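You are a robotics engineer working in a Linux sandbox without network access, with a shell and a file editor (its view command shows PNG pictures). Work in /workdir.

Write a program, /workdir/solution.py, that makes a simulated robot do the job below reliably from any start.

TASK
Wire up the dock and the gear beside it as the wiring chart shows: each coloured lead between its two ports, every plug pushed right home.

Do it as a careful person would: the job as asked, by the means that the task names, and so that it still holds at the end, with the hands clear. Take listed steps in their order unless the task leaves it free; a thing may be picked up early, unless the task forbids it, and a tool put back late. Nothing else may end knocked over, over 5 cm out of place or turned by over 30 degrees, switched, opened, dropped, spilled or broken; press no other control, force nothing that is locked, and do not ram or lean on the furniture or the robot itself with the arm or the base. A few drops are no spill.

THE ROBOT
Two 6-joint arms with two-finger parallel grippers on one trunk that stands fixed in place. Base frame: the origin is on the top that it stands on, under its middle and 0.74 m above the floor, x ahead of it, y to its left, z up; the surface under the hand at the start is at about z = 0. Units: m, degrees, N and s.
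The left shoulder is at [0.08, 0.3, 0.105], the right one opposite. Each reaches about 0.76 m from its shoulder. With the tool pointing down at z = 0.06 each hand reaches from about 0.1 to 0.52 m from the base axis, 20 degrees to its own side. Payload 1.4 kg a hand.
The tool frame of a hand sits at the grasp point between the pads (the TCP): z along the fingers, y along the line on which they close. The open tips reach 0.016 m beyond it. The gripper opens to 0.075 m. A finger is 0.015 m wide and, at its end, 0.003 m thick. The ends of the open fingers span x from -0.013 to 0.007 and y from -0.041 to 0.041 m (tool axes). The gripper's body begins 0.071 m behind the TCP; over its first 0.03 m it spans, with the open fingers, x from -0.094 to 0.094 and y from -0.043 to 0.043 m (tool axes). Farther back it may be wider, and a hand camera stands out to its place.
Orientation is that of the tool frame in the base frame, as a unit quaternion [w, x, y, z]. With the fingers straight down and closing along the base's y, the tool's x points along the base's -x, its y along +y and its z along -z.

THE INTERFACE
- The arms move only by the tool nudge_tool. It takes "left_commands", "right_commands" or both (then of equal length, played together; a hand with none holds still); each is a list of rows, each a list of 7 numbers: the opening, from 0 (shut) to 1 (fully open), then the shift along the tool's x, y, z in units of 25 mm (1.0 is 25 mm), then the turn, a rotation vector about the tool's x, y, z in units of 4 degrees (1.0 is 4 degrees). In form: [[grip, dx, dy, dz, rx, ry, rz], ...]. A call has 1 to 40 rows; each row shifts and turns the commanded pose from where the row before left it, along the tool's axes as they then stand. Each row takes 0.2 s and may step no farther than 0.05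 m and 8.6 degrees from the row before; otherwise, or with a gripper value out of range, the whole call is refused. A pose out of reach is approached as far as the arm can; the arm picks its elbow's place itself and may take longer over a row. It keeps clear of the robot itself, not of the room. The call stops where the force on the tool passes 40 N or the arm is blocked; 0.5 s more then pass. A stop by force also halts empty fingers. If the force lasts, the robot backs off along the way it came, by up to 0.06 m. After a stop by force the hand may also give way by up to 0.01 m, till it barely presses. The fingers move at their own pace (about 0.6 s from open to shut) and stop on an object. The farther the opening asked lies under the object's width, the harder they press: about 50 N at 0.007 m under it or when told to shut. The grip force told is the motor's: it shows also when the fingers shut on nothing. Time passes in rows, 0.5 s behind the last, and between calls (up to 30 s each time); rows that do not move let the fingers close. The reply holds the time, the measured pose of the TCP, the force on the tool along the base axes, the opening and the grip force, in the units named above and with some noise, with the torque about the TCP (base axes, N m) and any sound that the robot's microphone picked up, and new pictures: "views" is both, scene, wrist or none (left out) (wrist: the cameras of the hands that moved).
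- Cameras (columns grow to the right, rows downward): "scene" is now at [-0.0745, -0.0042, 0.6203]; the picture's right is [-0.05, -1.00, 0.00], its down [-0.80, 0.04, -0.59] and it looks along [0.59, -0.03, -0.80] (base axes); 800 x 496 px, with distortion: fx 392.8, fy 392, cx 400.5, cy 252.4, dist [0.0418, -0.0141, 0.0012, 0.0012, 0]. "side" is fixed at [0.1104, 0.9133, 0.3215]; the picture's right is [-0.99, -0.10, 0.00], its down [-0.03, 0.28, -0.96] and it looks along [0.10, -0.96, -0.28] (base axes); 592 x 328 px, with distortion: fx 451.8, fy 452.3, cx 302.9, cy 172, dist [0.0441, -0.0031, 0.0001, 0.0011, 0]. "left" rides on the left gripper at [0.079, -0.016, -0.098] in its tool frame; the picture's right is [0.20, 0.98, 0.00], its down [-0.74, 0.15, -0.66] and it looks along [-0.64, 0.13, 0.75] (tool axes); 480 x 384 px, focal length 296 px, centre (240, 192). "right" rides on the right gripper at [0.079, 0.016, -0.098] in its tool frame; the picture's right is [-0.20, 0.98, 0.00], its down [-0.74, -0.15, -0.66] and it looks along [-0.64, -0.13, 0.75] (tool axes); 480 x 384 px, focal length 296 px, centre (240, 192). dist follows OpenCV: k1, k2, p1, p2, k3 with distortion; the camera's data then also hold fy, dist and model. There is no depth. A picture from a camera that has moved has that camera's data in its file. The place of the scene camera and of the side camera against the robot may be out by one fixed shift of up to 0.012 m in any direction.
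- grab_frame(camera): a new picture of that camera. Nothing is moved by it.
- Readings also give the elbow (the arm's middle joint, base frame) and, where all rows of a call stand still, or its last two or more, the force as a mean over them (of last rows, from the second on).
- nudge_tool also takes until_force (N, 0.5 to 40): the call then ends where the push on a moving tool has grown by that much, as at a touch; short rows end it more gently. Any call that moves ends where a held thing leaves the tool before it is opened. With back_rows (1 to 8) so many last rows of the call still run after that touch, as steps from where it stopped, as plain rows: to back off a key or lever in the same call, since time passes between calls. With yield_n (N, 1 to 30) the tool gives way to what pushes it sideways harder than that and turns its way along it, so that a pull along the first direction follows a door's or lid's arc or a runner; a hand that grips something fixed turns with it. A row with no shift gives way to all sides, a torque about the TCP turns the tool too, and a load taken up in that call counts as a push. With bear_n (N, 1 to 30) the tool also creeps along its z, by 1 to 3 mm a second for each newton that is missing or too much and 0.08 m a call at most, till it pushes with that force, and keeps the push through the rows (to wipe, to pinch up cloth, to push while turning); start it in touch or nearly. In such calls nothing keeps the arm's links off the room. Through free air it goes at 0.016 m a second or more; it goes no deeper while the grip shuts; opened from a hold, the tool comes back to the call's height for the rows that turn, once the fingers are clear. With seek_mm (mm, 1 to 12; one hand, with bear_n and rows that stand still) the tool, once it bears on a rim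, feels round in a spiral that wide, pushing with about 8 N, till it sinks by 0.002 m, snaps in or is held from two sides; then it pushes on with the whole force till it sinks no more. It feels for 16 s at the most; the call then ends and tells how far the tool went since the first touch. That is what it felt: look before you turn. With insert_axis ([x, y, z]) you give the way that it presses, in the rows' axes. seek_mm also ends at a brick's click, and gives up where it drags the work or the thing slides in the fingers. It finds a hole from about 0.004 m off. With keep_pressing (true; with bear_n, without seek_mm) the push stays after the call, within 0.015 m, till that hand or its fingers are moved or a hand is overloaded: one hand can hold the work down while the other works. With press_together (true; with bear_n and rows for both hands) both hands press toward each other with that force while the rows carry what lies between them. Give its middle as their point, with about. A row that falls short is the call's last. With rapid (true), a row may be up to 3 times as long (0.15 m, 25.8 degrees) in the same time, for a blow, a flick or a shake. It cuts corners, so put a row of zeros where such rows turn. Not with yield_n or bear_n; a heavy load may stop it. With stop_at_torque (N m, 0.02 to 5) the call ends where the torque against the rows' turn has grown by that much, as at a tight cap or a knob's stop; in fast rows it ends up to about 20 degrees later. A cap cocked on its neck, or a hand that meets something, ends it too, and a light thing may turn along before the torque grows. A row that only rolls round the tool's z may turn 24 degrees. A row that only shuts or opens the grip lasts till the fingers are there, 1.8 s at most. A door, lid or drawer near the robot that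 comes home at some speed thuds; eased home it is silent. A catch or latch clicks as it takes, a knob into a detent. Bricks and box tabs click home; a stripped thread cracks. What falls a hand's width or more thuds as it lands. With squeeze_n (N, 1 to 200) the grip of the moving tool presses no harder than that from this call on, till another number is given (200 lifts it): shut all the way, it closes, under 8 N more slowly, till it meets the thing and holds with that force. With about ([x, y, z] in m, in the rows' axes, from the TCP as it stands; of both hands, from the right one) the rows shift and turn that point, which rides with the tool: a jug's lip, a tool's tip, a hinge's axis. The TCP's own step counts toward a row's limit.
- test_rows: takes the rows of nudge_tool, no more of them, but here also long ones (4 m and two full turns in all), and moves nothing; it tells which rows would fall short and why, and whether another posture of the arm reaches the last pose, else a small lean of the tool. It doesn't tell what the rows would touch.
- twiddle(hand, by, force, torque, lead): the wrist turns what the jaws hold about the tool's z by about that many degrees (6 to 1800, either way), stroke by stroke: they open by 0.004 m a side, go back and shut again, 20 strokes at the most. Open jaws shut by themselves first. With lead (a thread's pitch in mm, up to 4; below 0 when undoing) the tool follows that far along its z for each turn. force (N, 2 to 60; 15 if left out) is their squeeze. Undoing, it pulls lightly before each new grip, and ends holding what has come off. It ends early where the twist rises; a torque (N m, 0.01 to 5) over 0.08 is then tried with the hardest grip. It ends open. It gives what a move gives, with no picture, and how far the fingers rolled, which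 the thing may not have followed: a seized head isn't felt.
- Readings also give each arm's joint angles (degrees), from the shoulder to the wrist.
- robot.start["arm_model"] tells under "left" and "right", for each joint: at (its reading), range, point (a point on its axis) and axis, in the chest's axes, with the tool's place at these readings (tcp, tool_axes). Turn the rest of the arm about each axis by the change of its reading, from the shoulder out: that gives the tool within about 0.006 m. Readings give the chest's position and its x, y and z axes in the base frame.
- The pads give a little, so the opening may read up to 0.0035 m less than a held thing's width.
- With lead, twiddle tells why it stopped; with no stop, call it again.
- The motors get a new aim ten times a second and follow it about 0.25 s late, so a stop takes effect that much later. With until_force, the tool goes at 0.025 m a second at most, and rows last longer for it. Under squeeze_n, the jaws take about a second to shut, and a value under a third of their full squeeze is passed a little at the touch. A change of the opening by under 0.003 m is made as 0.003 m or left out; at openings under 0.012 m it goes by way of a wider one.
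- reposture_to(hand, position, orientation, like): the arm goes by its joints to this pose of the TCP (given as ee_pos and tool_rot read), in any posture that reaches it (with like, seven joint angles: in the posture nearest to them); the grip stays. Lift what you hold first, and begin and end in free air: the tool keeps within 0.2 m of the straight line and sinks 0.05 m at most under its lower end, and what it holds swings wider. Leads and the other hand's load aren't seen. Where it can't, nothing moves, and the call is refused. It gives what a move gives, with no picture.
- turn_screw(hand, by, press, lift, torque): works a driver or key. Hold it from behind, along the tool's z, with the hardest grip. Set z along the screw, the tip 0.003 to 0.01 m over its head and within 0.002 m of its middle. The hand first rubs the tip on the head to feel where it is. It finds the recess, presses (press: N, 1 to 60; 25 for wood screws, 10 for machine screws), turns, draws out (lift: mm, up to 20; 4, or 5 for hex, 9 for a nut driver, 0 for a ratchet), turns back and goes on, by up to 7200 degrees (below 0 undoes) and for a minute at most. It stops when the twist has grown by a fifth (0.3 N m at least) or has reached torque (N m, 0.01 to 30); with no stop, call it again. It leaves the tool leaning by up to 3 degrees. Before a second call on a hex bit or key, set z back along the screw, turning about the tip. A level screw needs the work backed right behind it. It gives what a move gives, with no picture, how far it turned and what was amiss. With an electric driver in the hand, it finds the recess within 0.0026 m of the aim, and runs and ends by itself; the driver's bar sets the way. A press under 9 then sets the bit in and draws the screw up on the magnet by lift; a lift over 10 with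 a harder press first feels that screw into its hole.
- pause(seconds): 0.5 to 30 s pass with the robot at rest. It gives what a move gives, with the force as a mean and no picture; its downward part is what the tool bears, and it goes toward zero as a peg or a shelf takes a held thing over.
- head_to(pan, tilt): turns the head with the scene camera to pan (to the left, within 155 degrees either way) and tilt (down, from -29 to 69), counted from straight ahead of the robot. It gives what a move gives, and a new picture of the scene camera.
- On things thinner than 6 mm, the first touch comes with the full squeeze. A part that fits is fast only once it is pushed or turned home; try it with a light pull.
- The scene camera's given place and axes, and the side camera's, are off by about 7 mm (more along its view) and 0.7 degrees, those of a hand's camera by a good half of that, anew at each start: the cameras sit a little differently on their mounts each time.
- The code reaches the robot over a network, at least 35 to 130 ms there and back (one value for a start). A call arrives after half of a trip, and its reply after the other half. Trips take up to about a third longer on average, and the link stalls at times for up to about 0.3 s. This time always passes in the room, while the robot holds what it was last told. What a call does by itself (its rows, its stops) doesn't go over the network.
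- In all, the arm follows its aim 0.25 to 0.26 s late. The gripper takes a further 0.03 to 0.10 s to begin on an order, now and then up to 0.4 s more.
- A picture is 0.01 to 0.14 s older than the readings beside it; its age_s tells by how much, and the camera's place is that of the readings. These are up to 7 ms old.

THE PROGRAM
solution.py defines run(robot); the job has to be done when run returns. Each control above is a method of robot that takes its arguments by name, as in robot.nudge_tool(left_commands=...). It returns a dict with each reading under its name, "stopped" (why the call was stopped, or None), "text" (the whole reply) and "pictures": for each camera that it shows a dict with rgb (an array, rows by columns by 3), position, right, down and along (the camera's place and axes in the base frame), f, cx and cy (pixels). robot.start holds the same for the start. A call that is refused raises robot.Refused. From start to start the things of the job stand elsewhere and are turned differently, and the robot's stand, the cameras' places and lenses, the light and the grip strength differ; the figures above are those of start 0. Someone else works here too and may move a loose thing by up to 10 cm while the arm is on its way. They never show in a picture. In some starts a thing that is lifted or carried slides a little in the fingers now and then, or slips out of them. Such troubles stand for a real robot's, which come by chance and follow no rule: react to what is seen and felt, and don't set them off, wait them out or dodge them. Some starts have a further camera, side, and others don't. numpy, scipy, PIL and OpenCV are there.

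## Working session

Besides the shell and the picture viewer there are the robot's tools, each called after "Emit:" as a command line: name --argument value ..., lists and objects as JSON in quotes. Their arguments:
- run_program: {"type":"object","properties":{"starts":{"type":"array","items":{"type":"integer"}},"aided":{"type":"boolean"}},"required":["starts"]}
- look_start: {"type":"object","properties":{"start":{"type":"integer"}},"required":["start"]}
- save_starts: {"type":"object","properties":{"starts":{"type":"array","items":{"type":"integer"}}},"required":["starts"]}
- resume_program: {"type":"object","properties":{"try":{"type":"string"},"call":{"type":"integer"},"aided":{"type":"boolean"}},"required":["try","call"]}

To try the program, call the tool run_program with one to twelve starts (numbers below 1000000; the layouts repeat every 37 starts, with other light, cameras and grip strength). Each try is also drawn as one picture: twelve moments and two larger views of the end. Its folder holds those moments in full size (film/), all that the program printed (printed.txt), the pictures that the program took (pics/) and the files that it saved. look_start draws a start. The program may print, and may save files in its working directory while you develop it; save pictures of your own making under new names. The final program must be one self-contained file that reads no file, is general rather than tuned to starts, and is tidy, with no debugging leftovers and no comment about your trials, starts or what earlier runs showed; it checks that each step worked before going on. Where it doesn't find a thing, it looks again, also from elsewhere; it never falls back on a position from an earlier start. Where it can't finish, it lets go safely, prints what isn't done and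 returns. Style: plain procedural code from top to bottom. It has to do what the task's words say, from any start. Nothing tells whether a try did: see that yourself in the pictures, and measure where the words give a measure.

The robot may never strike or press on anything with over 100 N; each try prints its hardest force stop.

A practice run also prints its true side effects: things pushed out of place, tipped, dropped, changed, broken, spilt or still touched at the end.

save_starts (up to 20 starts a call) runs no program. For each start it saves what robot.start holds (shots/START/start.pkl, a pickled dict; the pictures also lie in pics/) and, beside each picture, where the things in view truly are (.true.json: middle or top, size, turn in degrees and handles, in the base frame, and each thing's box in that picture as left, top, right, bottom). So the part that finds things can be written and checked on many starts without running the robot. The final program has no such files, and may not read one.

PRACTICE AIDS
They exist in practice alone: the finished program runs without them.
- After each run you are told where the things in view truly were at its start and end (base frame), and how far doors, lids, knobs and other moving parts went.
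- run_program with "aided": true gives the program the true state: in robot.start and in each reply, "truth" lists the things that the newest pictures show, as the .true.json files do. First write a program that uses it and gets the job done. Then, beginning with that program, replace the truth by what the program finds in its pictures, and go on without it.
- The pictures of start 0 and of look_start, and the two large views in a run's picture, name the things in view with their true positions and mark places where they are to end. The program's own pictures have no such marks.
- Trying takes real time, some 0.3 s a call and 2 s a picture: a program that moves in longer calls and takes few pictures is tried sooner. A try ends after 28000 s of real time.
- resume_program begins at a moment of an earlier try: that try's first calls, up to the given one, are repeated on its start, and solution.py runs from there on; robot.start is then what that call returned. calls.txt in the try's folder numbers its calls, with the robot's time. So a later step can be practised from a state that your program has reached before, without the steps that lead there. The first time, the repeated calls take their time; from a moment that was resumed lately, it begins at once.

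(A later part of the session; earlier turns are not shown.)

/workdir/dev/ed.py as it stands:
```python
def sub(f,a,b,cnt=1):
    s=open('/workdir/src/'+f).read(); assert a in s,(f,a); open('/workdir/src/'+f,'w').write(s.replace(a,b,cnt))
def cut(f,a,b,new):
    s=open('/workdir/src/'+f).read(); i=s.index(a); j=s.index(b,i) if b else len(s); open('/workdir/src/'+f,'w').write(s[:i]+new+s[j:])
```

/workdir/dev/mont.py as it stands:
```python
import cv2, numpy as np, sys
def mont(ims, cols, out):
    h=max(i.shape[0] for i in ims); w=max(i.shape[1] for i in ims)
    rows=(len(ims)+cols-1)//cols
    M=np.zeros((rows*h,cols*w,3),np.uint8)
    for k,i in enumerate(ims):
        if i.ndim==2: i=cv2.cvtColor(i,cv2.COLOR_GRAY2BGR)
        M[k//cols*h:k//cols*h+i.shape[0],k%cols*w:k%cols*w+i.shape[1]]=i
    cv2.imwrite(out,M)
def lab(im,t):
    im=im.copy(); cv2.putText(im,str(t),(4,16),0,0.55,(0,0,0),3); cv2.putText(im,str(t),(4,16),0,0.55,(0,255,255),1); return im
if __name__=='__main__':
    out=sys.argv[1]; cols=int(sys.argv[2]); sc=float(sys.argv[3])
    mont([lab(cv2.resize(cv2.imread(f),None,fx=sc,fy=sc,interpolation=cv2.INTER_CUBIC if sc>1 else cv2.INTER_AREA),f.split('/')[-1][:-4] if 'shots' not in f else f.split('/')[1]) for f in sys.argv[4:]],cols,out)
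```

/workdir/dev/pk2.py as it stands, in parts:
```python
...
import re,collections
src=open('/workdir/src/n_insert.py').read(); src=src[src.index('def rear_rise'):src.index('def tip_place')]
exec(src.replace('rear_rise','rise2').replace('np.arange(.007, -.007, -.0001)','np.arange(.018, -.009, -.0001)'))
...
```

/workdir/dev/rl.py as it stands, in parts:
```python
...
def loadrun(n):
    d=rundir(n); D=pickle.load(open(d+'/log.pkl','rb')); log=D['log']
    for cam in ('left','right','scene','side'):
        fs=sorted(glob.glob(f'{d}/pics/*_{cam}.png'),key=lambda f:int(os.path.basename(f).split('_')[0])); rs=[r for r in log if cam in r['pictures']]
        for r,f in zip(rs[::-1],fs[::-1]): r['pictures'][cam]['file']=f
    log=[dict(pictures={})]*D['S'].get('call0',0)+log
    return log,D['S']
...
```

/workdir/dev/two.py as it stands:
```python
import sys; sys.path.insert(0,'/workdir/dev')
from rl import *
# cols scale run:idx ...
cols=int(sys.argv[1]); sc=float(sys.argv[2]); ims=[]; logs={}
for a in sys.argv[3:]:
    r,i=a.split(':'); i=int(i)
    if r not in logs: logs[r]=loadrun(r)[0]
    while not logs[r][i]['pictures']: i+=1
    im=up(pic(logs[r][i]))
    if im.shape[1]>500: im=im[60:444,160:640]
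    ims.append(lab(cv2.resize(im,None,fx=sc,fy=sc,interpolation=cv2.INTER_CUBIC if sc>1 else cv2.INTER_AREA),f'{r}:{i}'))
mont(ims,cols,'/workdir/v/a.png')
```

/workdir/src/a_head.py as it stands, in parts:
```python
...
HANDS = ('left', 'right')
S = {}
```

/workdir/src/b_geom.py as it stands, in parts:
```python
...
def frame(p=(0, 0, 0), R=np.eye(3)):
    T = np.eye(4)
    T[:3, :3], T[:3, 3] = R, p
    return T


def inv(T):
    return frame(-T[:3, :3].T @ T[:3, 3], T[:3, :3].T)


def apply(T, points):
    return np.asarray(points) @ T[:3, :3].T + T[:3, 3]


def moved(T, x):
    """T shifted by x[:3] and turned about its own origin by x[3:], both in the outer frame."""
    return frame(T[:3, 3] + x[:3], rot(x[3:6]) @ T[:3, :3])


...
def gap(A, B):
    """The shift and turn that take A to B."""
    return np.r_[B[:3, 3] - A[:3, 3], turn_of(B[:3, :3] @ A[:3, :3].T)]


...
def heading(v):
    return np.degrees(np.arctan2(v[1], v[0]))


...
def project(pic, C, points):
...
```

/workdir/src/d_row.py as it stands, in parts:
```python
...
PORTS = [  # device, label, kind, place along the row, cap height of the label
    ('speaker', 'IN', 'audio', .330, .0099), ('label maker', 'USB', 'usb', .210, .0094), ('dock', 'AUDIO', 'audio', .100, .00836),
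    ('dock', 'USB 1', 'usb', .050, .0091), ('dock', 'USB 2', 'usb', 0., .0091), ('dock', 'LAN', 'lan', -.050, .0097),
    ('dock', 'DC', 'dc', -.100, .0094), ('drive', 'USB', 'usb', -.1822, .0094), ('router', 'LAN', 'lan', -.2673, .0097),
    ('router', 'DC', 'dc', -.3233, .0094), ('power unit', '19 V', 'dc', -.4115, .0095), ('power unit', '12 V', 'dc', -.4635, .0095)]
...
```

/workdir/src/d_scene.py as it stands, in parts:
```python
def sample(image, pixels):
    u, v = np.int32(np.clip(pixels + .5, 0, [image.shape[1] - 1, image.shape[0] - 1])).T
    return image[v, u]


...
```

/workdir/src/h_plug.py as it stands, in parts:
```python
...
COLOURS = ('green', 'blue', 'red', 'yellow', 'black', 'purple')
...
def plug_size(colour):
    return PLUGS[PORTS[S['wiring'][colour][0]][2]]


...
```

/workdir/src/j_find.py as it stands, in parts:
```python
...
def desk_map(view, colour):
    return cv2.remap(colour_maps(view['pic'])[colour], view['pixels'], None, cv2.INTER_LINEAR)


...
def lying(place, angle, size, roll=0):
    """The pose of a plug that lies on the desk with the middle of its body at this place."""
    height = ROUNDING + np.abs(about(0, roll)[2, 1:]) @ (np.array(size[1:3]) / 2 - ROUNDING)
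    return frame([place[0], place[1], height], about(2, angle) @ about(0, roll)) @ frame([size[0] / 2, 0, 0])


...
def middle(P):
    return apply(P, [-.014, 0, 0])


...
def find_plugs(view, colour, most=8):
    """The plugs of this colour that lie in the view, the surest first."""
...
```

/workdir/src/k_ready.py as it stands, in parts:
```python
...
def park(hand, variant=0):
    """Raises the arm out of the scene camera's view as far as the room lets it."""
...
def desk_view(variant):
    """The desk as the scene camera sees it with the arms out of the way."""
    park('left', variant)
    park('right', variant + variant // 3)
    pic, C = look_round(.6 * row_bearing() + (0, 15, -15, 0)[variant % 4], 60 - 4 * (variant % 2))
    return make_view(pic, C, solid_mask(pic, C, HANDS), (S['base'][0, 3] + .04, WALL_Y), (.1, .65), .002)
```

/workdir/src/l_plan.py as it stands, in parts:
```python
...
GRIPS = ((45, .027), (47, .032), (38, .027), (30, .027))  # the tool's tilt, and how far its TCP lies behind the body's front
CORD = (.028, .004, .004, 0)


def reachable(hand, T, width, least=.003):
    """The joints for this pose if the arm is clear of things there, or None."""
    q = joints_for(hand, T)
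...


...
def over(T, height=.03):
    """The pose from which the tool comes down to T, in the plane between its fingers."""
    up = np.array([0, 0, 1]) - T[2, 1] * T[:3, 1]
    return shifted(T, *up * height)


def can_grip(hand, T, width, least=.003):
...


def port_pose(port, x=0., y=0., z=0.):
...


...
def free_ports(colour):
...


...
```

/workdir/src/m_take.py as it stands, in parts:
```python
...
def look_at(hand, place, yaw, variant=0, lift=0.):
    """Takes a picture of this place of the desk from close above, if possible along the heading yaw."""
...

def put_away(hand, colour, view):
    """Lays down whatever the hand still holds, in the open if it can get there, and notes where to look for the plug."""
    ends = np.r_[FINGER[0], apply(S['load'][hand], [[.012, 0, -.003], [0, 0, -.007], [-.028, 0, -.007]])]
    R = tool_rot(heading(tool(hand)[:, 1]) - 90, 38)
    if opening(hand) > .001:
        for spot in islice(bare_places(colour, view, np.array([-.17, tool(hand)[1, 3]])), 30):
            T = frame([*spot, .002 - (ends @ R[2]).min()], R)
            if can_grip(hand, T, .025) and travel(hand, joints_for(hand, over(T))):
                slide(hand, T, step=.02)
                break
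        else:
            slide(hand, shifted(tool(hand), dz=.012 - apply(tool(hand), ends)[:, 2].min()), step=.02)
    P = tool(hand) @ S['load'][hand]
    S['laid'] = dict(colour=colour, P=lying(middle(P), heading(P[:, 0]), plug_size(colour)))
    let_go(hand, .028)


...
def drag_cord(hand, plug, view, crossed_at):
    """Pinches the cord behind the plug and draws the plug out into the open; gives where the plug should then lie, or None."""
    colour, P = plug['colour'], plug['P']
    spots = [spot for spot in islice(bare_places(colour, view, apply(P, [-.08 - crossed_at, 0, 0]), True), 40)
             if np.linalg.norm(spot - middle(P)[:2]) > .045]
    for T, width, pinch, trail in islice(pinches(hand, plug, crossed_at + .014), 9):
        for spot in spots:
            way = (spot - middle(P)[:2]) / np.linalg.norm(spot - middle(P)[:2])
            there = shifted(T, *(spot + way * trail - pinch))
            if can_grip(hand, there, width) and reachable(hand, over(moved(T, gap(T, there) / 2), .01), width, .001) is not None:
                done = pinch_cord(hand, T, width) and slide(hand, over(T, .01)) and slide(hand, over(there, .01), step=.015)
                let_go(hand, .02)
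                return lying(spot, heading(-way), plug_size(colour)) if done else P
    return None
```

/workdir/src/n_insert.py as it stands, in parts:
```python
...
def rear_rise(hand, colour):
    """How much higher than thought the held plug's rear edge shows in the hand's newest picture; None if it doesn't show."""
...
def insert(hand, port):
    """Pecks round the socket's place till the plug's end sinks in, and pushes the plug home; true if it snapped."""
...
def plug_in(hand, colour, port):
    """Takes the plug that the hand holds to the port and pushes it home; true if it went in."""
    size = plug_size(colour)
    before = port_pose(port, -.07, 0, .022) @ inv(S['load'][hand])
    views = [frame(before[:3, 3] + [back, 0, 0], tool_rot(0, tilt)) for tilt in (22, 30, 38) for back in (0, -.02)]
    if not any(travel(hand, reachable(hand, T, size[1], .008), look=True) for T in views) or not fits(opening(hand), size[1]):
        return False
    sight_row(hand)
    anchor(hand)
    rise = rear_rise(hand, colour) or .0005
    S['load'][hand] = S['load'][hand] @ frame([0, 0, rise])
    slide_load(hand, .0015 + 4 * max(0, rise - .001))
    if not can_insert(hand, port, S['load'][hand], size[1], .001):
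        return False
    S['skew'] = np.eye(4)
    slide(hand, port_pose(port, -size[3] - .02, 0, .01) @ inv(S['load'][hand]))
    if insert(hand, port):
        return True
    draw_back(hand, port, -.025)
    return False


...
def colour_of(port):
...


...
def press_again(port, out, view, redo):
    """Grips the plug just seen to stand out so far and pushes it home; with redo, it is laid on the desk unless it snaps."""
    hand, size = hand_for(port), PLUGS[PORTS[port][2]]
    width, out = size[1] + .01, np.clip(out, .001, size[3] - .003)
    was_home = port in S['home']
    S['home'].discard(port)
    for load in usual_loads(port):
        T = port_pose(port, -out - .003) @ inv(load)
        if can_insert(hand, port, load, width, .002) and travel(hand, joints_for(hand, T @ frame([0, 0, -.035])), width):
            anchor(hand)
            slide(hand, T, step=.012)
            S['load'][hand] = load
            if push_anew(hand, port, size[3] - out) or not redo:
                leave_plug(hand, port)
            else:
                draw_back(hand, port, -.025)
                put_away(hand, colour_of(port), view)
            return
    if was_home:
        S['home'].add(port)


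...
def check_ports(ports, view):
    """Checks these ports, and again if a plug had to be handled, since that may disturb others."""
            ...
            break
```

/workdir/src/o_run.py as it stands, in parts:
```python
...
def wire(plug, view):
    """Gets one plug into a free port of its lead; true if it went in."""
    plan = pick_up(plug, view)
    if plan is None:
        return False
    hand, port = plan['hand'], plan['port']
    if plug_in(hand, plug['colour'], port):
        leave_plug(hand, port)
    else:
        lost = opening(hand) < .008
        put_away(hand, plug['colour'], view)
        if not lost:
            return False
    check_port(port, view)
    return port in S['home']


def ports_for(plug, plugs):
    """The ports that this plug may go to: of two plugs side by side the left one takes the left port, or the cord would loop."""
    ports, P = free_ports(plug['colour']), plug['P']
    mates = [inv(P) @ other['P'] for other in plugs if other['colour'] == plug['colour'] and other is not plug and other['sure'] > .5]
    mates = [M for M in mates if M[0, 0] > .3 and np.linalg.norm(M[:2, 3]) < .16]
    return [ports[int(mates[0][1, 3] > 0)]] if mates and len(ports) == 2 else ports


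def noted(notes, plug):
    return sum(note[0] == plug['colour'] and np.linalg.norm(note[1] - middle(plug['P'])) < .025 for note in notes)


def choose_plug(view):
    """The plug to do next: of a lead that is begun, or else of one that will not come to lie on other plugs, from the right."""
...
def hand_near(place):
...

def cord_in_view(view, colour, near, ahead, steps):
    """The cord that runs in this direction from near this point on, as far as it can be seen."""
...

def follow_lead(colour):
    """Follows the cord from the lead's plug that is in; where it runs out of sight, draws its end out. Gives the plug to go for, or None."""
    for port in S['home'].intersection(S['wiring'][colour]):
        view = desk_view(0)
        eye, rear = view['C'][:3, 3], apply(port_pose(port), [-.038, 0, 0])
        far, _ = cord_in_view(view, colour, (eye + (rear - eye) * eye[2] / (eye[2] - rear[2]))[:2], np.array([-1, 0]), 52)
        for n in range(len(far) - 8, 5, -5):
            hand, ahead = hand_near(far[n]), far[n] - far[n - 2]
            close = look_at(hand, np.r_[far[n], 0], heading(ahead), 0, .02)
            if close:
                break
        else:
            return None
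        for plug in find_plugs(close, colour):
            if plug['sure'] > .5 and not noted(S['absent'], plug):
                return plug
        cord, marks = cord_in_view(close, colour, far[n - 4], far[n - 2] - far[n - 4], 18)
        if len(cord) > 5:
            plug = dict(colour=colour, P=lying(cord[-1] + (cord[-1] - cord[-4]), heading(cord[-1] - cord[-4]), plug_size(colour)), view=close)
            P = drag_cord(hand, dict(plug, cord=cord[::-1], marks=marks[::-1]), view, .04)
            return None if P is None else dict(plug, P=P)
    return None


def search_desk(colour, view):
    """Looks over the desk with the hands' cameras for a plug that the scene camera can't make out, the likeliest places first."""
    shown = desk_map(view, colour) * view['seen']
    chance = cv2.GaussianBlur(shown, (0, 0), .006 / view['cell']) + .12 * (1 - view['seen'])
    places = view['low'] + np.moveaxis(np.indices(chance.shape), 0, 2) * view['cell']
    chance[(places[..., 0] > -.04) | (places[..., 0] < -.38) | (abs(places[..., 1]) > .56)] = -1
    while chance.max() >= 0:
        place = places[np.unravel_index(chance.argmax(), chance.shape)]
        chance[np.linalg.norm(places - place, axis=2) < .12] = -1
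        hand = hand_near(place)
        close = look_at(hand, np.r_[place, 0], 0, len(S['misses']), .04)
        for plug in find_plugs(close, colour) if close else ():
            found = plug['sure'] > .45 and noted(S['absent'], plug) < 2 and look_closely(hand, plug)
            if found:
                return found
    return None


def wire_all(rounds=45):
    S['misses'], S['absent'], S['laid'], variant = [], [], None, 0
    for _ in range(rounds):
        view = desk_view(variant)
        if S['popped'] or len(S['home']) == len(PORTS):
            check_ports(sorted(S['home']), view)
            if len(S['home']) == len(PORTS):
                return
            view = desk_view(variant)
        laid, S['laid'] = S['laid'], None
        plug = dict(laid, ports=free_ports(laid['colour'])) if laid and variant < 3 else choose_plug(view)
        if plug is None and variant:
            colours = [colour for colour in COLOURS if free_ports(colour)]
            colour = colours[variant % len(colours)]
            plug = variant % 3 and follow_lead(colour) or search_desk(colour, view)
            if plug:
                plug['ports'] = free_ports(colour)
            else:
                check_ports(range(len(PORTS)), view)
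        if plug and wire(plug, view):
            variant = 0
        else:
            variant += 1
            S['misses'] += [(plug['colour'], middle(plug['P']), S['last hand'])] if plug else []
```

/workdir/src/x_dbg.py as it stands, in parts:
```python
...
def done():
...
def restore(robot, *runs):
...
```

View /workdir/v/a.png

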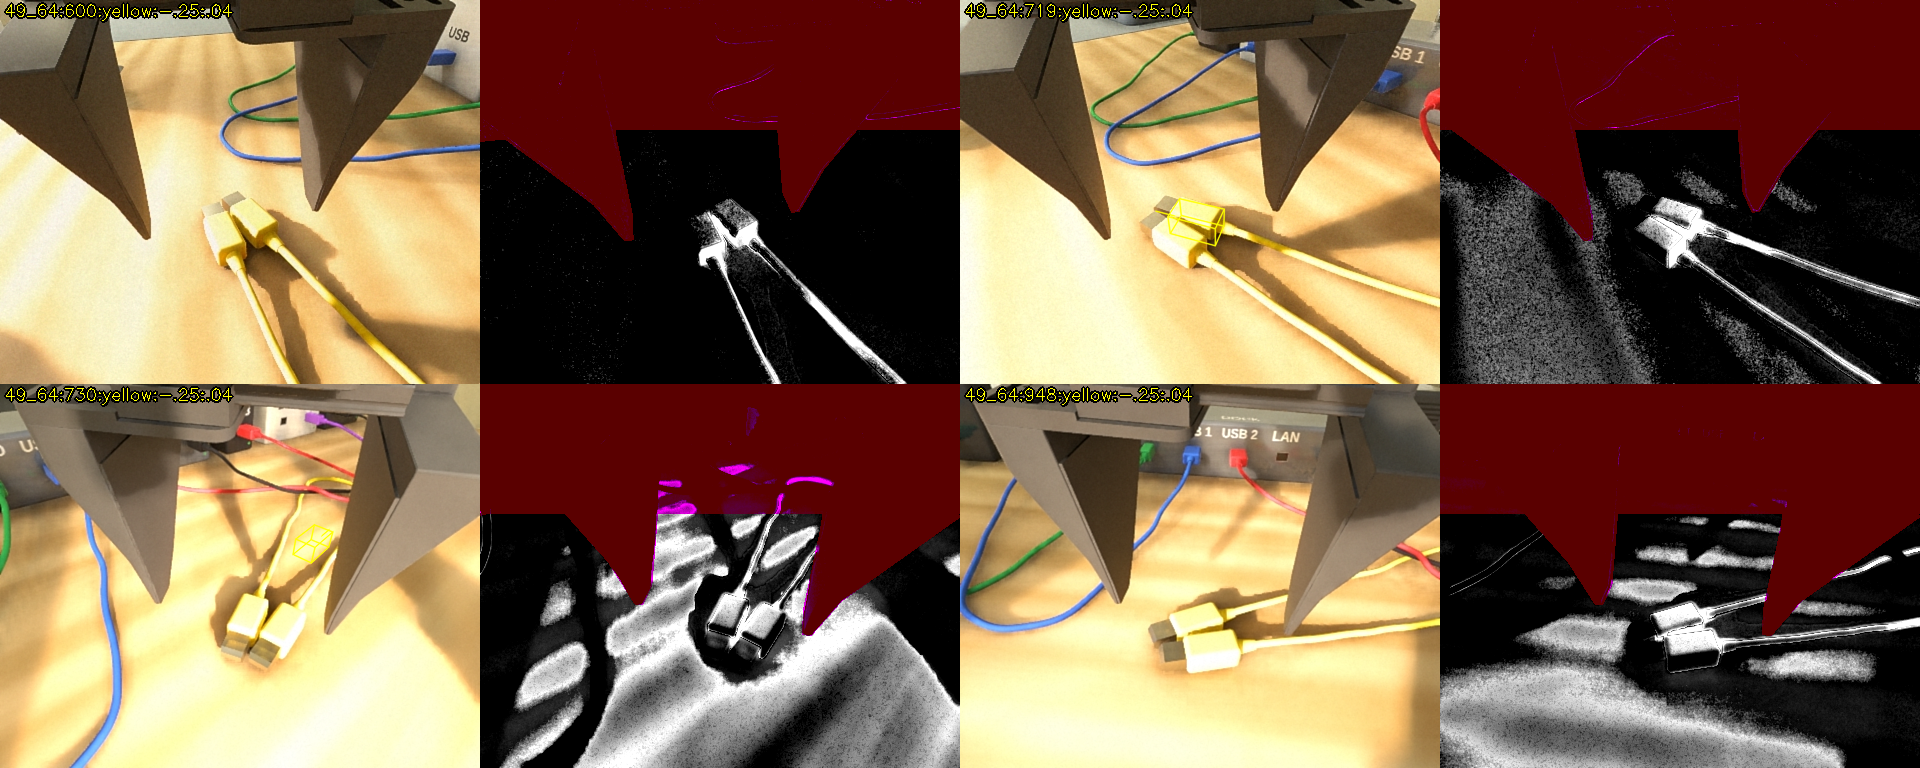

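```bash
cd /workdir && cp -r src old/src_049 && cat > /tmp/e1.py <<'EOF'
exec(open('/workdir/dev/ed.py').read())
# put_away by port
sub('m_take.py', '''def put_away(hand, colour, view):
    """Lays down whatever the hand still holds, in the open if it can get there, and notes where to look for the plug."""
''', '''def put_away(hand, port, view):
    """Lays down the plug meant for this port if the hand still holds it, in the open if it can get there, and notes where to look for it."""
    colour = colour_of(port)
''')
sub('m_take.py', "S['laid'] = dict(colour=colour, P=lying(", "S['laid'] = dict(colour=colour, ports=[port], P=lying(")
sub('n_insert.py', "put_away(hand, colour_of(port), view)", "put_away(hand, port, view)")
sub('o_run.py', "put_away(hand, plug['colour'], view)", "put_away(hand, port, view)")
# drag limit
sub('m_take.py', '''    """Pinches the cord behind the plug and draws the plug out into the open; gives where the plug should then lie, or None."""
    colour, P = plug['colour'], plug['P']
''', '''    """Pinches the cord behind the plug and draws the plug out into the open; gives where the plug should then lie, or None.
    The cord stays slack toward a plug that is in."""
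    colour, P = plug['colour'], plug['P']
    fast = [(-.04, PORTS[port][3]) for port in S['home'].intersection(S['wiring'][colour])]
''')
sub('m_take.py', '''            if can_grip(hand, there, width) and reachable(hand, over(moved(T, gap(T, there) / 2), .01), width, .001) is not None:
''', '''            if any(np.linalg.norm(there[:2, 3] - end) > max(plug.get('cord length', CORD_LENGTH) - trail, np.linalg.norm(pinch - end)) for end in fast):
                continue
            if can_grip(hand, there, width) and reachable(hand, over(moved(T, gap(T, there) / 2), .01), width, .001) is not None:
''')
sub('l_plan.py', "CORD = (.028, .004, .004, 0)\n", "CORD = (.028, .004, .004, 0)\nCORD_LENGTH = .44\n")
# regrip when the rear edge doesn't show
sub('n_insert.py', '''    rise = rear_rise(hand, colour) or .0005
    S['load'][hand] = S['load'][hand] @ frame([0, 0, rise])
''', '''    rise = rear_rise(hand, colour)
    if rise is None and not any(miss[0] == colour for miss in S['misses']):
        return False
    rise = .0005 if rise is None else rise
    S['load'][hand] = S['load'][hand] @ frame([0, 0, rise])
''')
sub('n_insert.py', '''    """Takes the plug that the hand holds to the port and pushes it home; true if it went in."""''',
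 '''    """Takes the plug that the hand holds to the port and pushes it home; true if it went in. A doubtful first grip is given up."""''')
cut('o_run.py', 'def ports_for(', 'def noted(', '''def ports_for(plug, plugs):
    """The ports that this plug may go to: of two plugs side by side the left one takes the left port, or the cord would loop.
    If the lead's other plug doesn't show, it may lie on a side that is hidden."""
    ports, P, view = free_ports(plug['colour']), plug['P'], plug['view']
    mates = [inv(P) @ other['P'] for other in plugs if other['colour'] == plug['colour'] and other is not plug and other['sure'] > .5]
    sides = [M[1, 3] for M in mates if M[0, 0] > .3 and np.linalg.norm(M[:2, 3]) < .16][:1]
    if not mates:
        sides = [y for y in (-.053, .053) if sample(view['hidden'], project(view['pic'], view['C'], apply(P, [-.014, y, 0]))).all()]
    return [ports[int(sides[0] > 0)]] if len(sides) == 1 and len(ports) == 2 else ports


''')
cut('o_run.py', 'def follow_lead(', 'def search_desk(', '''def cord_from_afar(view, colour):
    """The lead's cord as the scene camera shows it, running toward a loose end."""
    for port in S['home'].intersection(S['wiring'][colour]):
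        eye, rear = view['C'][:3, 3], apply(port_pose(port), [-.038, 0, 0])
        return cord_in_view(view, colour, (eye + (rear - eye) * eye[2] / (eye[2] - rear[2]))[:2], np.array([-1, 0]), 52)[0]
    spots = view['low'] + np.argwhere(desk_map(view, colour) * view['seen'] > .6) * view['cell']
    traces = [cord_in_view(view, colour, spot, way, 40) for spot in spots[::len(spots) // 8 + 1] for way in np.r_[np.eye(2), -np.eye(2)]]
    return sorted(traces, key=lambda trace: -trace[1].sum())[len(S['misses']) % 3][0] if traces else []


def follow_lead(colour):
    """Follows the cord to a loose end. If no plug shows there, or one that has resisted, draws that end out. Gives the plug to go for, or None."""
    view = desk_view(0)
    far = cord_from_afar(view, colour)
    for n in range(len(far) - 8, 5, -6):
        hand = hand_near(far[n])
        close = look_at(hand, np.r_[far[n], 0], heading(far[n] - far[n - 2]), 0, .02)
        if close is None:
            continue
        for plug in find_plugs(close, colour):
            if plug['sure'] > .5 and not noted(S['absent'] + S['misses'], plug):
                return plug
        cord, marks = cord_in_view(close, colour, far[n - 4], far[n - 2] - far[n - 4], 18)
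        if len(cord) > 5:
            end = dict(colour=colour, P=lying(2 * cord[-1] - cord[-4], heading(cord[-1] - cord[-4]), plug_size(colour)), view=close)
            P = drag_cord(hand, {**end, 'cord': cord[::-1], 'marks': marks[::-1], 'cord length': .008 * (n - 4 + len(cord))}, view, .04)
            if P is not None:
                return dict(end, P=P)
    return None


''')
cut('o_run.py', 'def wire_all(', None, '''def next_plug(view, variant):
    """The plug to go for: one that was just laid down, or the best one in view, or else one that a search turns up."""
    laid, S['laid'] = S['laid'], None
    if laid and variant < 3:
        near = [plug for plug in find_plugs(view, laid['colour']) if plug['sure'] > .5 and np.linalg.norm(middle(plug['P']) - middle(laid['P'])) < .1]
        return dict(min(near, key=lambda plug: np.linalg.norm(middle(plug['P']) - middle(laid['P'])), default=laid), ports=laid['ports'])
    plug = choose_plug(view)
    if plug and noted(S['misses'], plug) > noted(S['absent'], plug) and noted(S['misses'], plug) % 2:
        found = follow_lead(plug['colour'])
    elif plug is None and variant:
        colours = [colour for colour in COLOURS if free_ports(colour)]
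        colour = colours[variant % len(colours)]
        found = variant % 3 and follow_lead(colour) or search_desk(colour, view)
    else:
        return plug
    return dict(found, ports=free_ports(found['colour'])) if found else plug


def wire_all(rounds=45):
    S['misses'], S['absent'], S['laid'], variant = [], [], None, 0
    for _ in range(rounds):
        view = desk_view(variant)
        if S['popped'] or len(S['home']) == len(PORTS):
            check_ports(sorted(S['home']), view)
            if len(S['home']) == len(PORTS):
                return
            view = desk_view(variant)
        plug = next_plug(view, variant)
        if plug and wire(plug, view):
            S['misses'], variant = [miss for miss in S['misses'] if miss[0] != plug['colour']], 0
            continue
        if plug:
            S['misses'].append((plug['colour'], middle(plug['P']), S['last hand']))
        elif variant:
            check_ports(range(len(PORTS)), view)
        variant += 1
''')
EOF
python3 /tmp/e1.py && cat src/t2.py src/t3.py src/t6.py && cat src/b_geom.py | sed -n 1,82p
```

```text
_run, _wire_all = run, wire_all
def wire_all(): _wire_all(24)
def run(robot):
    try: _run(robot)
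    finally: done()
def run(robot):
    restore(robot, 25)
    try:
        view = desk_view(0)
        colour = 'black' if len(S['home']) == 6 and 11 in S['home'] else 'purple'
        plugs = find_plugs(view, colour)[:2]
        for p in plugs: p['ports'] = ports_for(p, plugs); say(_fmt(p), p['ports'])
        plug = min(plugs, key=lambda p: np.linalg.norm(p['P'][:2, 3] - ([-.222, -.147] if colour == 'black' else [-.18, -.2])))
        wire(plug, view)
        check_ports(range(12), view)
        desk_view(0)
    finally: done()
def run(robot):
    begin(robot); place_row((.42, .015, 0.))
    for hand in HANDS: anchor(hand); park(hand)
    rng = np.random.default_rng(0); R = []
    while len(R) < 1300:
        hand = HANDS[len(R) % 2]; sh = S['arm'][hand]['points'][0]
        b = rng.uniform(-100, 100); kind = rng.random() < .6
        r = rng.uniform(.2, .36) if kind else rng.uniform(.08, .24)
        T = frame(np.r_[sh[:2], 0] + about(2, b) @ [r, 0, rng.uniform(.012, .06)], tool_rot(b + rng.uniform(-70, 70), rng.uniform(28, 50)) if kind else tool_rot(b + rng.uniform(-115, 115), rng.uniform(-20, 25)) )
        q = joints_for(hand, T)
        if q is None: continue
        high = np.r_[q[0], np.radians([10, 90, 80]), q[4:]]
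        poses = [forward(S['told'][hand], joints)[0] for joints in np.r_[np.linspace(S['aim'][hand], high, 5), np.linspace(high, q, 4)[1:]]]
        rows = [row_between(A, B, .3) for A, B in zip(poses, poses[1:])]
        try: text = robot.test_rows(**{hand + '_commands': rows})['text']
        except robot.Refused as e: text = 'REFUSED ' + str(e)
        R.append((hand, q, text))
    pickle.dump((R, slim(S)), open('self.pkl', 'wb'))


# ---------------------------------------------------------------- geometry

def rot(v):
    return cv2.Rodrigues(np.array(v, float))[0]


def turn_of(R):
    """Rotation vector of a rotation matrix."""
    v = np.array([R[2, 1] - R[1, 2], R[0, 2] - R[2, 0], R[1, 0] - R[0, 1]]) / 2
    s, c = np.linalg.norm(v), (np.trace(R) - 1) / 2
    return v * np.arctan2(s, c) / s if s > 1e-7 else cv2.Rodrigues(np.ascontiguousarray(R))[0].ravel()


def frame(p=(0, 0, 0), R=np.eye(3)):
    T = np.eye(4)
    T[:3, :3], T[:3, 3] = R, p
    return T


def inv(T):
    return frame(-T[:3, :3].T @ T[:3, 3], T[:3, :3].T)


def apply(T, points):
    return np.asarray(points) @ T[:3, :3].T + T[:3, 3]


def moved(T, x):
    """T shifted by x[:3] and turned about its own origin by x[3:], both in the outer frame."""
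    return frame(T[:3, 3] + x[:3], rot(x[3:6]) @ T[:3, :3])


def shifted(T, dx=0., dy=0., dz=0.):
    return frame(T[:3, 3] + [dx, dy, dz], T[:3, :3])


def gap(A, B):
    """The shift and turn that take A to B."""
    return np.r_[B[:3, 3] - A[:3, 3], turn_of(B[:3, :3] @ A[:3, :3].T)]


def about(axis, degrees):
    return rot(np.eye(3)[axis] * np.radians(degrees))


def tool_rot(yaw, tilt):
    """Fingers down, leaning forward by tilt, with forward turned to the heading yaw."""
    return about(2, yaw) @ about(1, -tilt) @ np.diag([-1., 1, -1])


def heading(v):
    return np.degrees(np.arctan2(v[1], v[0]))


def wrap(degrees):
    return (degrees + 180) % 360 - 180


def pose_read(reply, hand):
    w, *v = reply[hand + '_tool_rot']
    n = np.linalg.norm(v)
    return frame(reply[hand + '_ee_pos'], rot(np.array(v) / max(n, 1e-9) * 2 * np.arctan2(n, w)))


def camera_read(pic):
    u, _, v = np.linalg.svd(np.array([pic['right'], pic['down'], pic['along']], float).T)
    return frame(pic['position'], u @ v)


def project(pic, C, points):
    c = (np.reshape(points, (-1, 3)) - C[:3, 3]) @ C[:3, :3]
    n = c[:, :2] / np.maximum(c[:, 2:], 1e-3)
    if 'dist' in pic:
        k1, k2, p1, p2, k3 = pic['dist']
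        n = np.clip(n, -1.6, 1.6)
        x, y = n.T
        r = x * x + y * y
        n = np.c_[x * k + 2 * p1 * x * y + p2 * (r + 2 * x * x), y * k + p1 * (r + 2 * y * y) + 2 * p2 * x * y]
    return n * [pic['f'], pic.get('fy', pic['f'])] + [pic['cx'] - .5, pic['cy'] - .5]
```

```bash
cd /workdir && cat > src/t7.py <<'EOF'
def run(robot):
    restore(robot, 49)
    try:
        wire_all(12)
        for hand in HANDS: park(hand)
        print(sorted(S['home']))
    finally: done()
EOF
cat > dev/callno.py <<'EOF'
import sys; sys.path.insert(0,'/workdir/dev')
from rl import *
import re
for a in sys.argv[1:]:
    run,i=a.split(':'); log=loadrun(run)[0]; t=log[int(i)]['time']
    d=glob.glob('/workdir/runs/%03d_start%s'%(int(run.split('_')[0]),run.split('_')[1]))[0]
    L=open(d+'/calls.txt').read().split('\n')
    print(a,t,[l[:90] for l in L if re.search(r'\b%.1f\b'%t,l)][:3])
EOF
head -5 runs/049_start55/calls.txt | cut -c1-150; python3 dev/callno.py 49_55:858 49_55:1090 49_64:590; ./mk t7.py; tail -3 runs/049_start55/dbg.txt | cut -c1-200
```

```text
1 2.5 s reposture_to
2 3.2 s reposture_to
3 5.4 s nudge_tool
4 6.2 s reposture_to
5 8.4 s nudge_tool
49_55:858 1352.8 ['1116 1352.8 s reposture_to']
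49_55:1090 1710.1 ['1402 1710.1 s nudge_tool']
49_64:590 963.4 ['731 963.4 s reposture_to']
1090   push True [ 8.2 -1.   4. ] [11.3 -1.9  4.3] [13.2 -3.   4.6] [18.  -3.2  5.7] [20.  -4.8  5.6] [18.3 -3.4  4.1] [14.5 -1.1  2.9] [13.7 -0.2  2.6]
1090 plug_in right green 2 -> True  t 1710 
1095 look_at_port 2 -> -0.0005  t 1722 
```

Emit:
resume_program --try "runs/049_start55" --call 1116

```text
start 55: the program ran to its end; ended at 1652 s after 225 calls; force stops 1, the hardest at 47 N; side effects: none; picture: runs/050_start55/film.png
truly, at the start (base frame, m): green lead middle [0.329, 0.164, 0.003]; green plug middle [0.4, 0.296, 0.006], turned -38.0 degrees; green plug middle [0.436, 0.257, 0.006], turned -38.0 degrees; blue lead middle [0.165, 0.102, 0.003]; blue plug middle [0.154, 0.248, 0.006], turned -6.0 degrees; blue plug middle [0.205, 0.235, 0.006], turned -6.0 degrees; red lead middle [0.441, -0.154, 0.003]; red plug middle [0.404, -0.027, 0.006], turned 27.0 degrees; red plug middle [0.454, -0.011, 0.006], turned 26.0 degrees; yellow lead middle [0.22, -0.19, 0.003]; yellow plug middle [0.203, -0.038, 0.007], turned -16.0 degrees; yellow plug middle [0.251, -0.06, 0.007], turned -16.0 degrees; black lead middle [0.138, -0.416, 0.003]; black plug middle [0.137, -0.269, 0.007], turned -10.0 degrees; black plug middle [0.187, -0.286, 0.007], turned -10.0 degrees; purple lead middle [0.32, -0.52, 0.003]
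truly, at the end (base frame, m): green lead middle [0.326, 0.13, 0.014]; green plug middle [0.458, 0.245, 0.03], turned -90.0 degrees; green plug middle [0.458, 0.015, 0.03], turned -90.0 degrees; blue lead middle [0.322, 0.054, 0.013]; blue plug middle [0.455, 0.125, 0.031], turned -90.0 degrees; blue plug middle [0.455, -0.035, 0.03], turned -90.0 degrees; red lead middle [0.369, -0.204, 0.01]; red plug middle [0.455, -0.267, 0.03], turned -90.0 degrees; red plug middle [0.455, -0.085, 0.03], turned -90.0 degrees; yellow lead middle [0.333, -0.266, 0.011]; yellow plug middle [0.457, -0.135, 0.03], turned -90.0 degrees; yellow plug middle [0.457, -0.352, 0.03], turned -90.0 degrees; black lead middle [0.34, -0.341, 0.015]; black plug middle [0.456, -0.185, 0.031], turned -90.0 degrees; black plug middle [0.456, -0.496, 0.03], turned -90.0 degrees; purple lead middle [0.319, -0.482, 0.012]
[0, 1, 2, 3, 4, 5, 6, 7, 8, 9, 10, 11]
```

Emit:
resume_program --try "runs/049_start64" --call 731

```text
start 64: the program ran to its end; ended at 1628 s after 406 calls; force stops 1, the hardest at 40 N; side effects: none; picture: runs/051_start64/film.png
truly, at the start (base frame, m): green lead middle [0.399, 0.123, 0.003]; green plug middle [0.332, 0.256, 0.006], turned 17.0 degrees; green plug middle [0.385, 0.264, 0.006], turned 17.0 degrees; blue lead middle [0.169, 0.108, 0.003]; blue plug middle [0.154, 0.254, 0.006], turned -4.0 degrees; blue plug middle [0.205, 0.242, 0.006], turned -4.0 degrees; red lead middle [0.431, -0.189, 0.024]; red plug middle [0.358, -0.073, 0.006], turned 30.0 degrees; red plug middle [0.407, -0.054, 0.006], turned 30.0 degrees; yellow lead middle [0.288, -0.104, 0.003]; yellow plug middle [0.238, 0.036, 0.007], turned 9.0 degrees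; yellow plug middle [0.291, 0.037, 0.007], turned 9.0 degrees; black lead middle [0.391, -0.291, 0.003]; black plug middle [0.361, -0.147, 0.007], turned 2.0 degrees; black plug middle [0.413, -0.154, 0.007], turned 2.0 degrees; purple lead middle [0.433, -0.407, 0.003]
truly, at the end (base frame, m): green lead middle [0.326, 0.227, 0.012]; green plug middle [0.458, 0.345, 0.03], turned -89.0 degrees; green plug middle [0.458, 0.115, 0.03], turned -90.0 degrees; blue lead middle [0.32, 0.15, 0.013]; blue plug middle [0.455, 0.225, 0.031], turned -90.0 degrees; blue plug middle [0.455, 0.065, 0.03], turned -90.0 degrees; red lead middle [0.327, -0.099, 0.013]; red plug middle [0.455, 0.015, 0.029], turned -90.0 degrees; red plug middle [0.455, -0.167, 0.03], turned -90.0 degrees; yellow lead middle [0.402, -0.183, 0.013]; yellow plug middle [0.457, -0.252, 0.03], turned -91.0 degrees; yellow plug middle [0.458, -0.035, 0.03], turned -90.0 degrees; black lead middle [0.35, -0.255, 0.016]; black plug middle [0.456, -0.085, 0.03], turned -90.0 degrees; black plug middle [0.455, -0.396, 0.03], turned -91.0 degrees; purple lead middle [0.321, -0.356, 0.013]
[0, 1, 2, 3, 4, 5, 6, 7, 8, 9, 10, 11]
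```

```bash
cd /workdir && ./an 50 | cut -c1-330; ./an 51 | cut -c1-330
```

```text
== 050_start55 plain 0
859 black(-349,-169,104) Lr860 PASS- DRAG-
865 black(-348,-171,105) t020 DRAG(-289,-378,106)
879 FOLLOW black(-289,-378,106) Lr882(-307,-277,105) t120 PASS(-135,-170,-90) Lr892(-149,-148,163)c2x-5 t020 DRAG(-114,-199,114) Lr901(-112,-188,123) t120 R120 NOSNAP958[5,-2,4] anewT inr6T@970p5
976 None
981 None t020 DRAG(-153,240,-14)
995 FOLLOW green(-153,240,-14) Ll997(-103,209,-32) t107 inl2T@1022p1
== 051_start64 plain 0
591 None
596 None t023 DRAG(-172,-179,118)
610 FOLLOW yellow(-172,-179,118) Lr612(-203,-71,106) t149 inr8T@638p1
644 yellow(-202,-52,121) Lr645 t150 inr5F@652p0 Lr664(-146,-31,70) t150 inr5T@688p1 ?4=2.1 ?4=2.0 POP708 anewF PRESS4 ?4=inf ?4=inf NOSNAP735[10,-0,1] anewF PRESS6 ?4=inf
762 red(-11,16,45) Ll763 PASS- DRAG-
768 red(-11,18,44) t027 POP780 DRAG(-94,-118,59)
782 FOLLOW red(-94,-118,59) Lr784(-13,-140,1) t111 Lr791(-11,-144,-2) ROLL-30.0 PASS- t000 t000 DRAG(-13,-142,-1) Lr807(-4,-128,4)c0x98 PASS- t000 t018 DRAG(-88,-121,-6) Lr824(-51,-139,-25)c10 t111 Lr831(-48,-144,-34)c9 ROLL90.0 t112 PASS(-199,14,90) Lr841(-216,11,103) t168 NOSNAP868[5,-2,-2] NOSNAP883[8,-1,0] anewF anewT inr4T@
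946 black(-135,-64,73) Lr947 t120 inr6T@971p1 ?4=1.4
```

```bash
cd /workdir && W=220 ./lg 51_64 688 790 | cut -c1-220
```

```text
688 push True [6.6 -3.4 2.6] [11.3 -4.3 2.8] [16.9 -5.1 3.3] [19.8 -8 4.3] [18.3 -6.4 2.2] [14.8 -2.8 1.4] [14.1 -1.7 0.8]
688 plug_in right yellow 5 -> True
691 look_at_port 5 -> 0.0000
695 look_at_port 0 -> -0.0002
696 look_at_port 1 -> -0.0016
697 look_at_port 2 -> -0.0002
698 look_at_port 3 -> 0.0001
699 look_at_port 4 -> 0.0021
700 look_at_port 4 True -> 0.0020
708 >> heard: pop
708 push_anew left 4 0.0069 -> False
710 press_again 4 0.0021 False -> None
711 look_at_port 4 -> inf
712 look_at_port 4 True -> inf
715 look_at_port 5 -> 0.0001
716 look_at_port 6 -> 0.0007
717 look_at_port 6 True -> 0.0006
735 push False [11.9 -2.8 1.6] [12.9 -3.5 2.1] [13.5 -4.3 2.5] [14.4 -5.1 3.3] [14.9 -5.7 3.7] [15.3 -5.8 3.5] [15.4 -5.9 3.7] [13.7 -4.3 2] [10.6 -1.4 0.7] [9.7 -0.5 0.6]
735 push_anew right 6 0.0090 -> False
737 press_again 6 0.0007 False -> None
738 look_at_port 6 -> 0.0003
739 look_at_port 7 -> 0.0002
740 look_at_port 8 -> 0.0002
741 look_at_port 9 -> 0.0006
742 look_at_port 10 -> 0.0003
743 look_at_port 11 -> -0.0002
746 look_at_port 0 -> -0.0002
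747 look_at_port 1 -> -0.0014
748 look_at_port 2 -> 0.0002
749 look_at_port 3 -> 0.0000
750 look_at_port 4 -> inf
753 look_at_port 5 -> 0.0001
754 look_at_port 6 -> 0.0003
755 look_at_port 7 -> 0.0001
756 look_at_port 8 -> 0.0003
757 look_at_port 9 -> 0.0006
758 look_at_port 10 -> 0.0003
759 look_at_port 11 -> -0.0001
762 choose_plug -> red [-11.4 16.8 6] yaw 45.5 sure 0.66 [4]
763 look_closely left -> red [-3 14.4 6] yaw 44.1 sure 0.60 clutter 0
763 pass_on left 0 -> None
763 drag_cord left 0 -> None
768 choose_plug -> red [-11.5 18.5 6] yaw 44.4 sure 0.75 [4]
778 take right 0.0150 -> 0.0027 off [-1 -0.7 0.8] F [-7 -3 8]
780 >> heard: pop
782 drag_cord right 0.0400 -> [-94.7 -118 6] yaw 59.2
782 follow_lead red -> red [-94.7 -118 6] yaw 59.2 sure -1.00
784 look_closely right -> red [-13 -140.4 6] yaw 1.8 sure 0.94 clutter 0
788 take right 0.0290 -> 0.0111 off [-0.5 -0.7 0.2] F [-3 -1 4]
```

```bash
cd /workdir && grep -n "look_at_port 4" runs/049_start64/dbg.txt | head; rm -f v/a.png; python3 dev/two.py 4 1 51_64:108 51_64:109 51_64:120 51_64:171 51_64:5 51_64:172 51_64:173 51_64:184 2>&1 | tail -3; sed -n '/^70[0-9]/p' runs/051_start64/dbg.txt | cut -c1-200
```

```text
183:588 look_at_port 4 -> -0.0002  t 958 
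194:666 look_at_port 4 -> -0.0002  t 1142 
211:704 look_at_port 4 -> -0.0001  t 1203 
230:786 look_at_port 4 -> -0.0001  t 1411 
247:863 look_at_port 4 -> -0.0002  t 1599 
261:931 look_at_port 4 -> -0.0002  t 1770 
277:1005 look_at_port 4 -> -0.0001  t 1960 
293:1094 look_at_port 4 -> -0.0002  t 2178 
307:1161 look_at_port 4 -> -0.0001  t 2344 
323:1239 look_at_port 4 -> -0.0002  t 2530 
700 look_at_port 4 True -> 0.0020  t 1145 
708    >> heard: pop
708 push_anew left 4 0.0069 -> False  t 1156 
```

View /workdir/v/a.png

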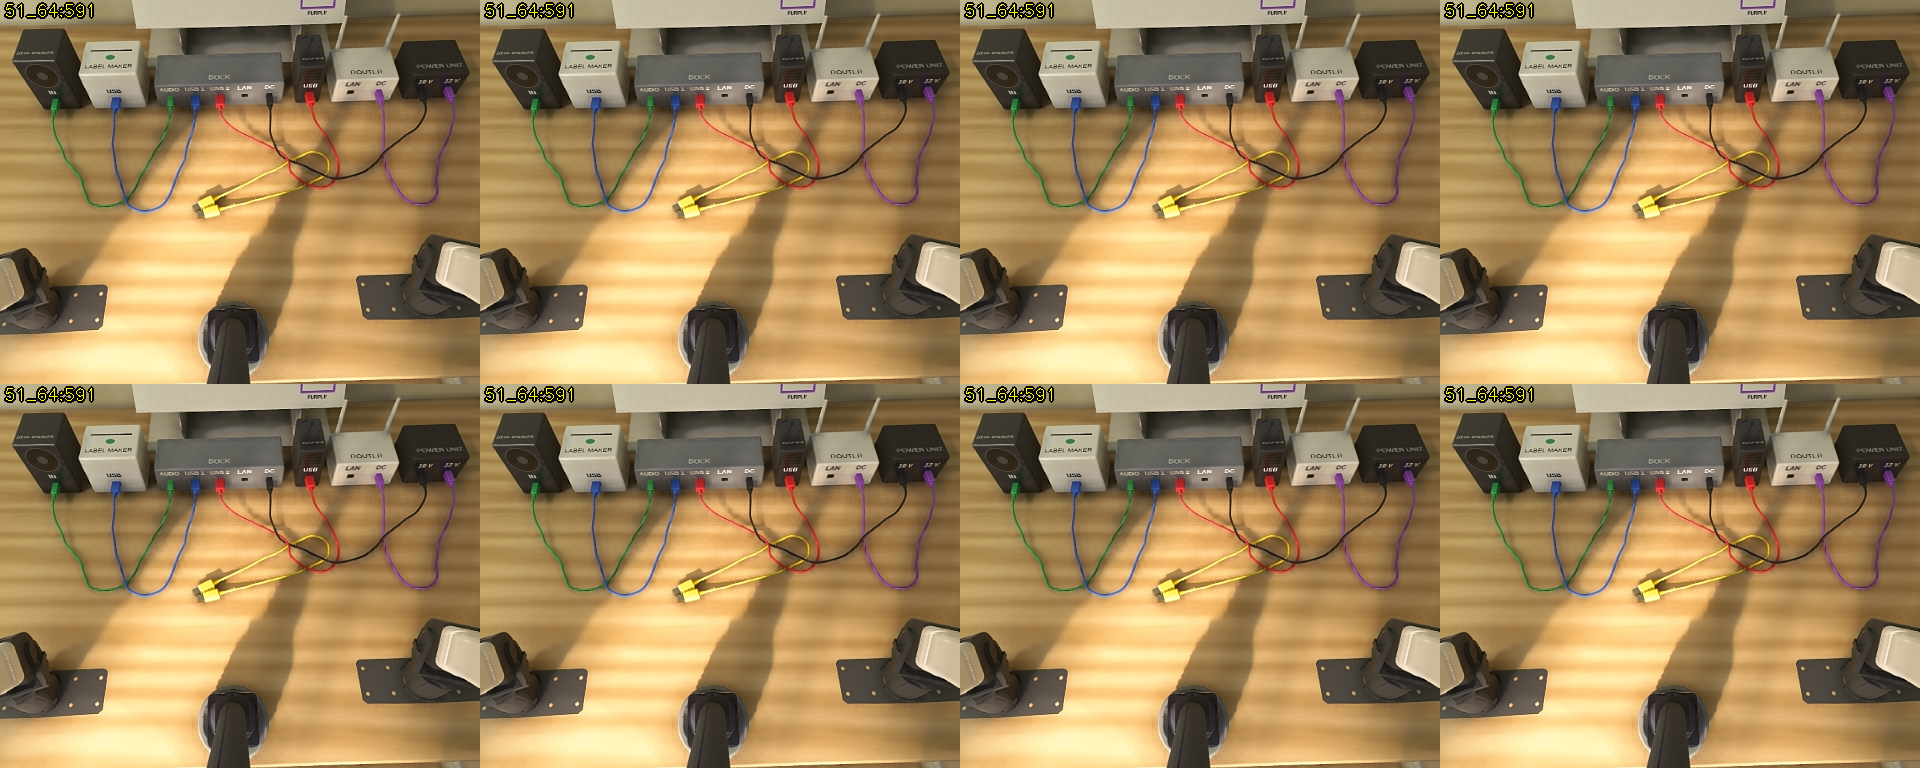

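```bash
cd /workdir && rm -f v/a.png; python3 dev/two.py 4 1 51_64:641 51_64:699 51_64:700 51_64:711 51_64:762 51_64:768 51_64:770 51_64:784 2>&1 | tail -3
```

```text
(no output)
```

View /workdir/v/a.png

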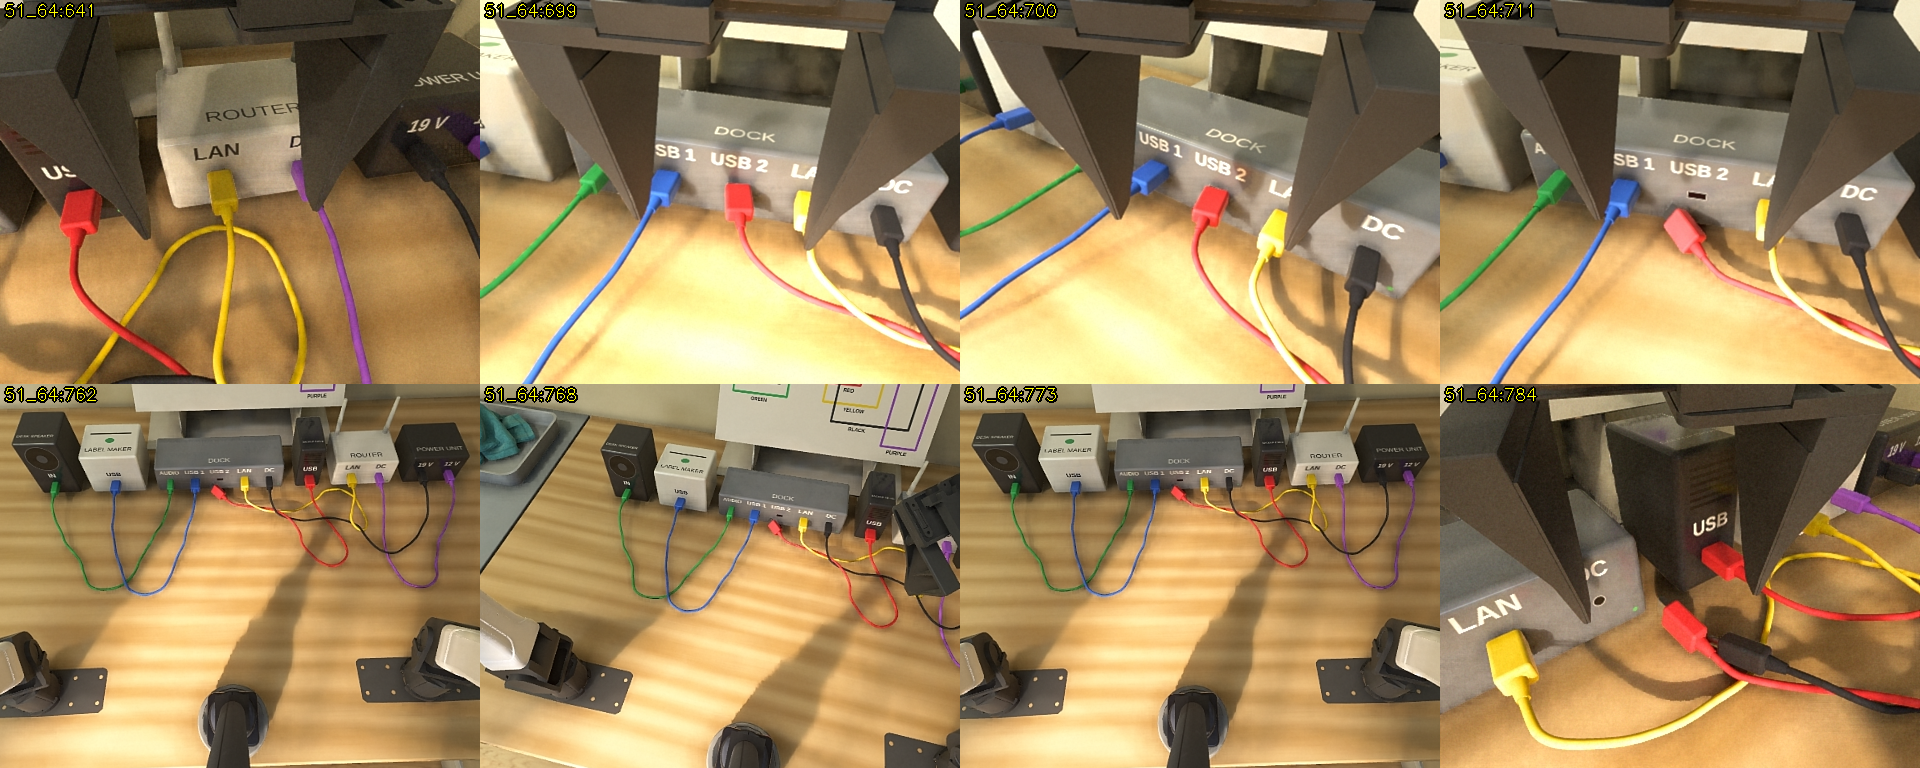

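```bash
cd /workdir && cat > src/t2.py <<'EOF'
_run = run
def run(robot):
    try: _run(robot)
    finally: done()
EOF
./mk t2.py; df -h /workdir | tail -1; du -sh runs
```

```text
/dev/vda        252G  6.2G   75G   8% /
4.0G	runs
```

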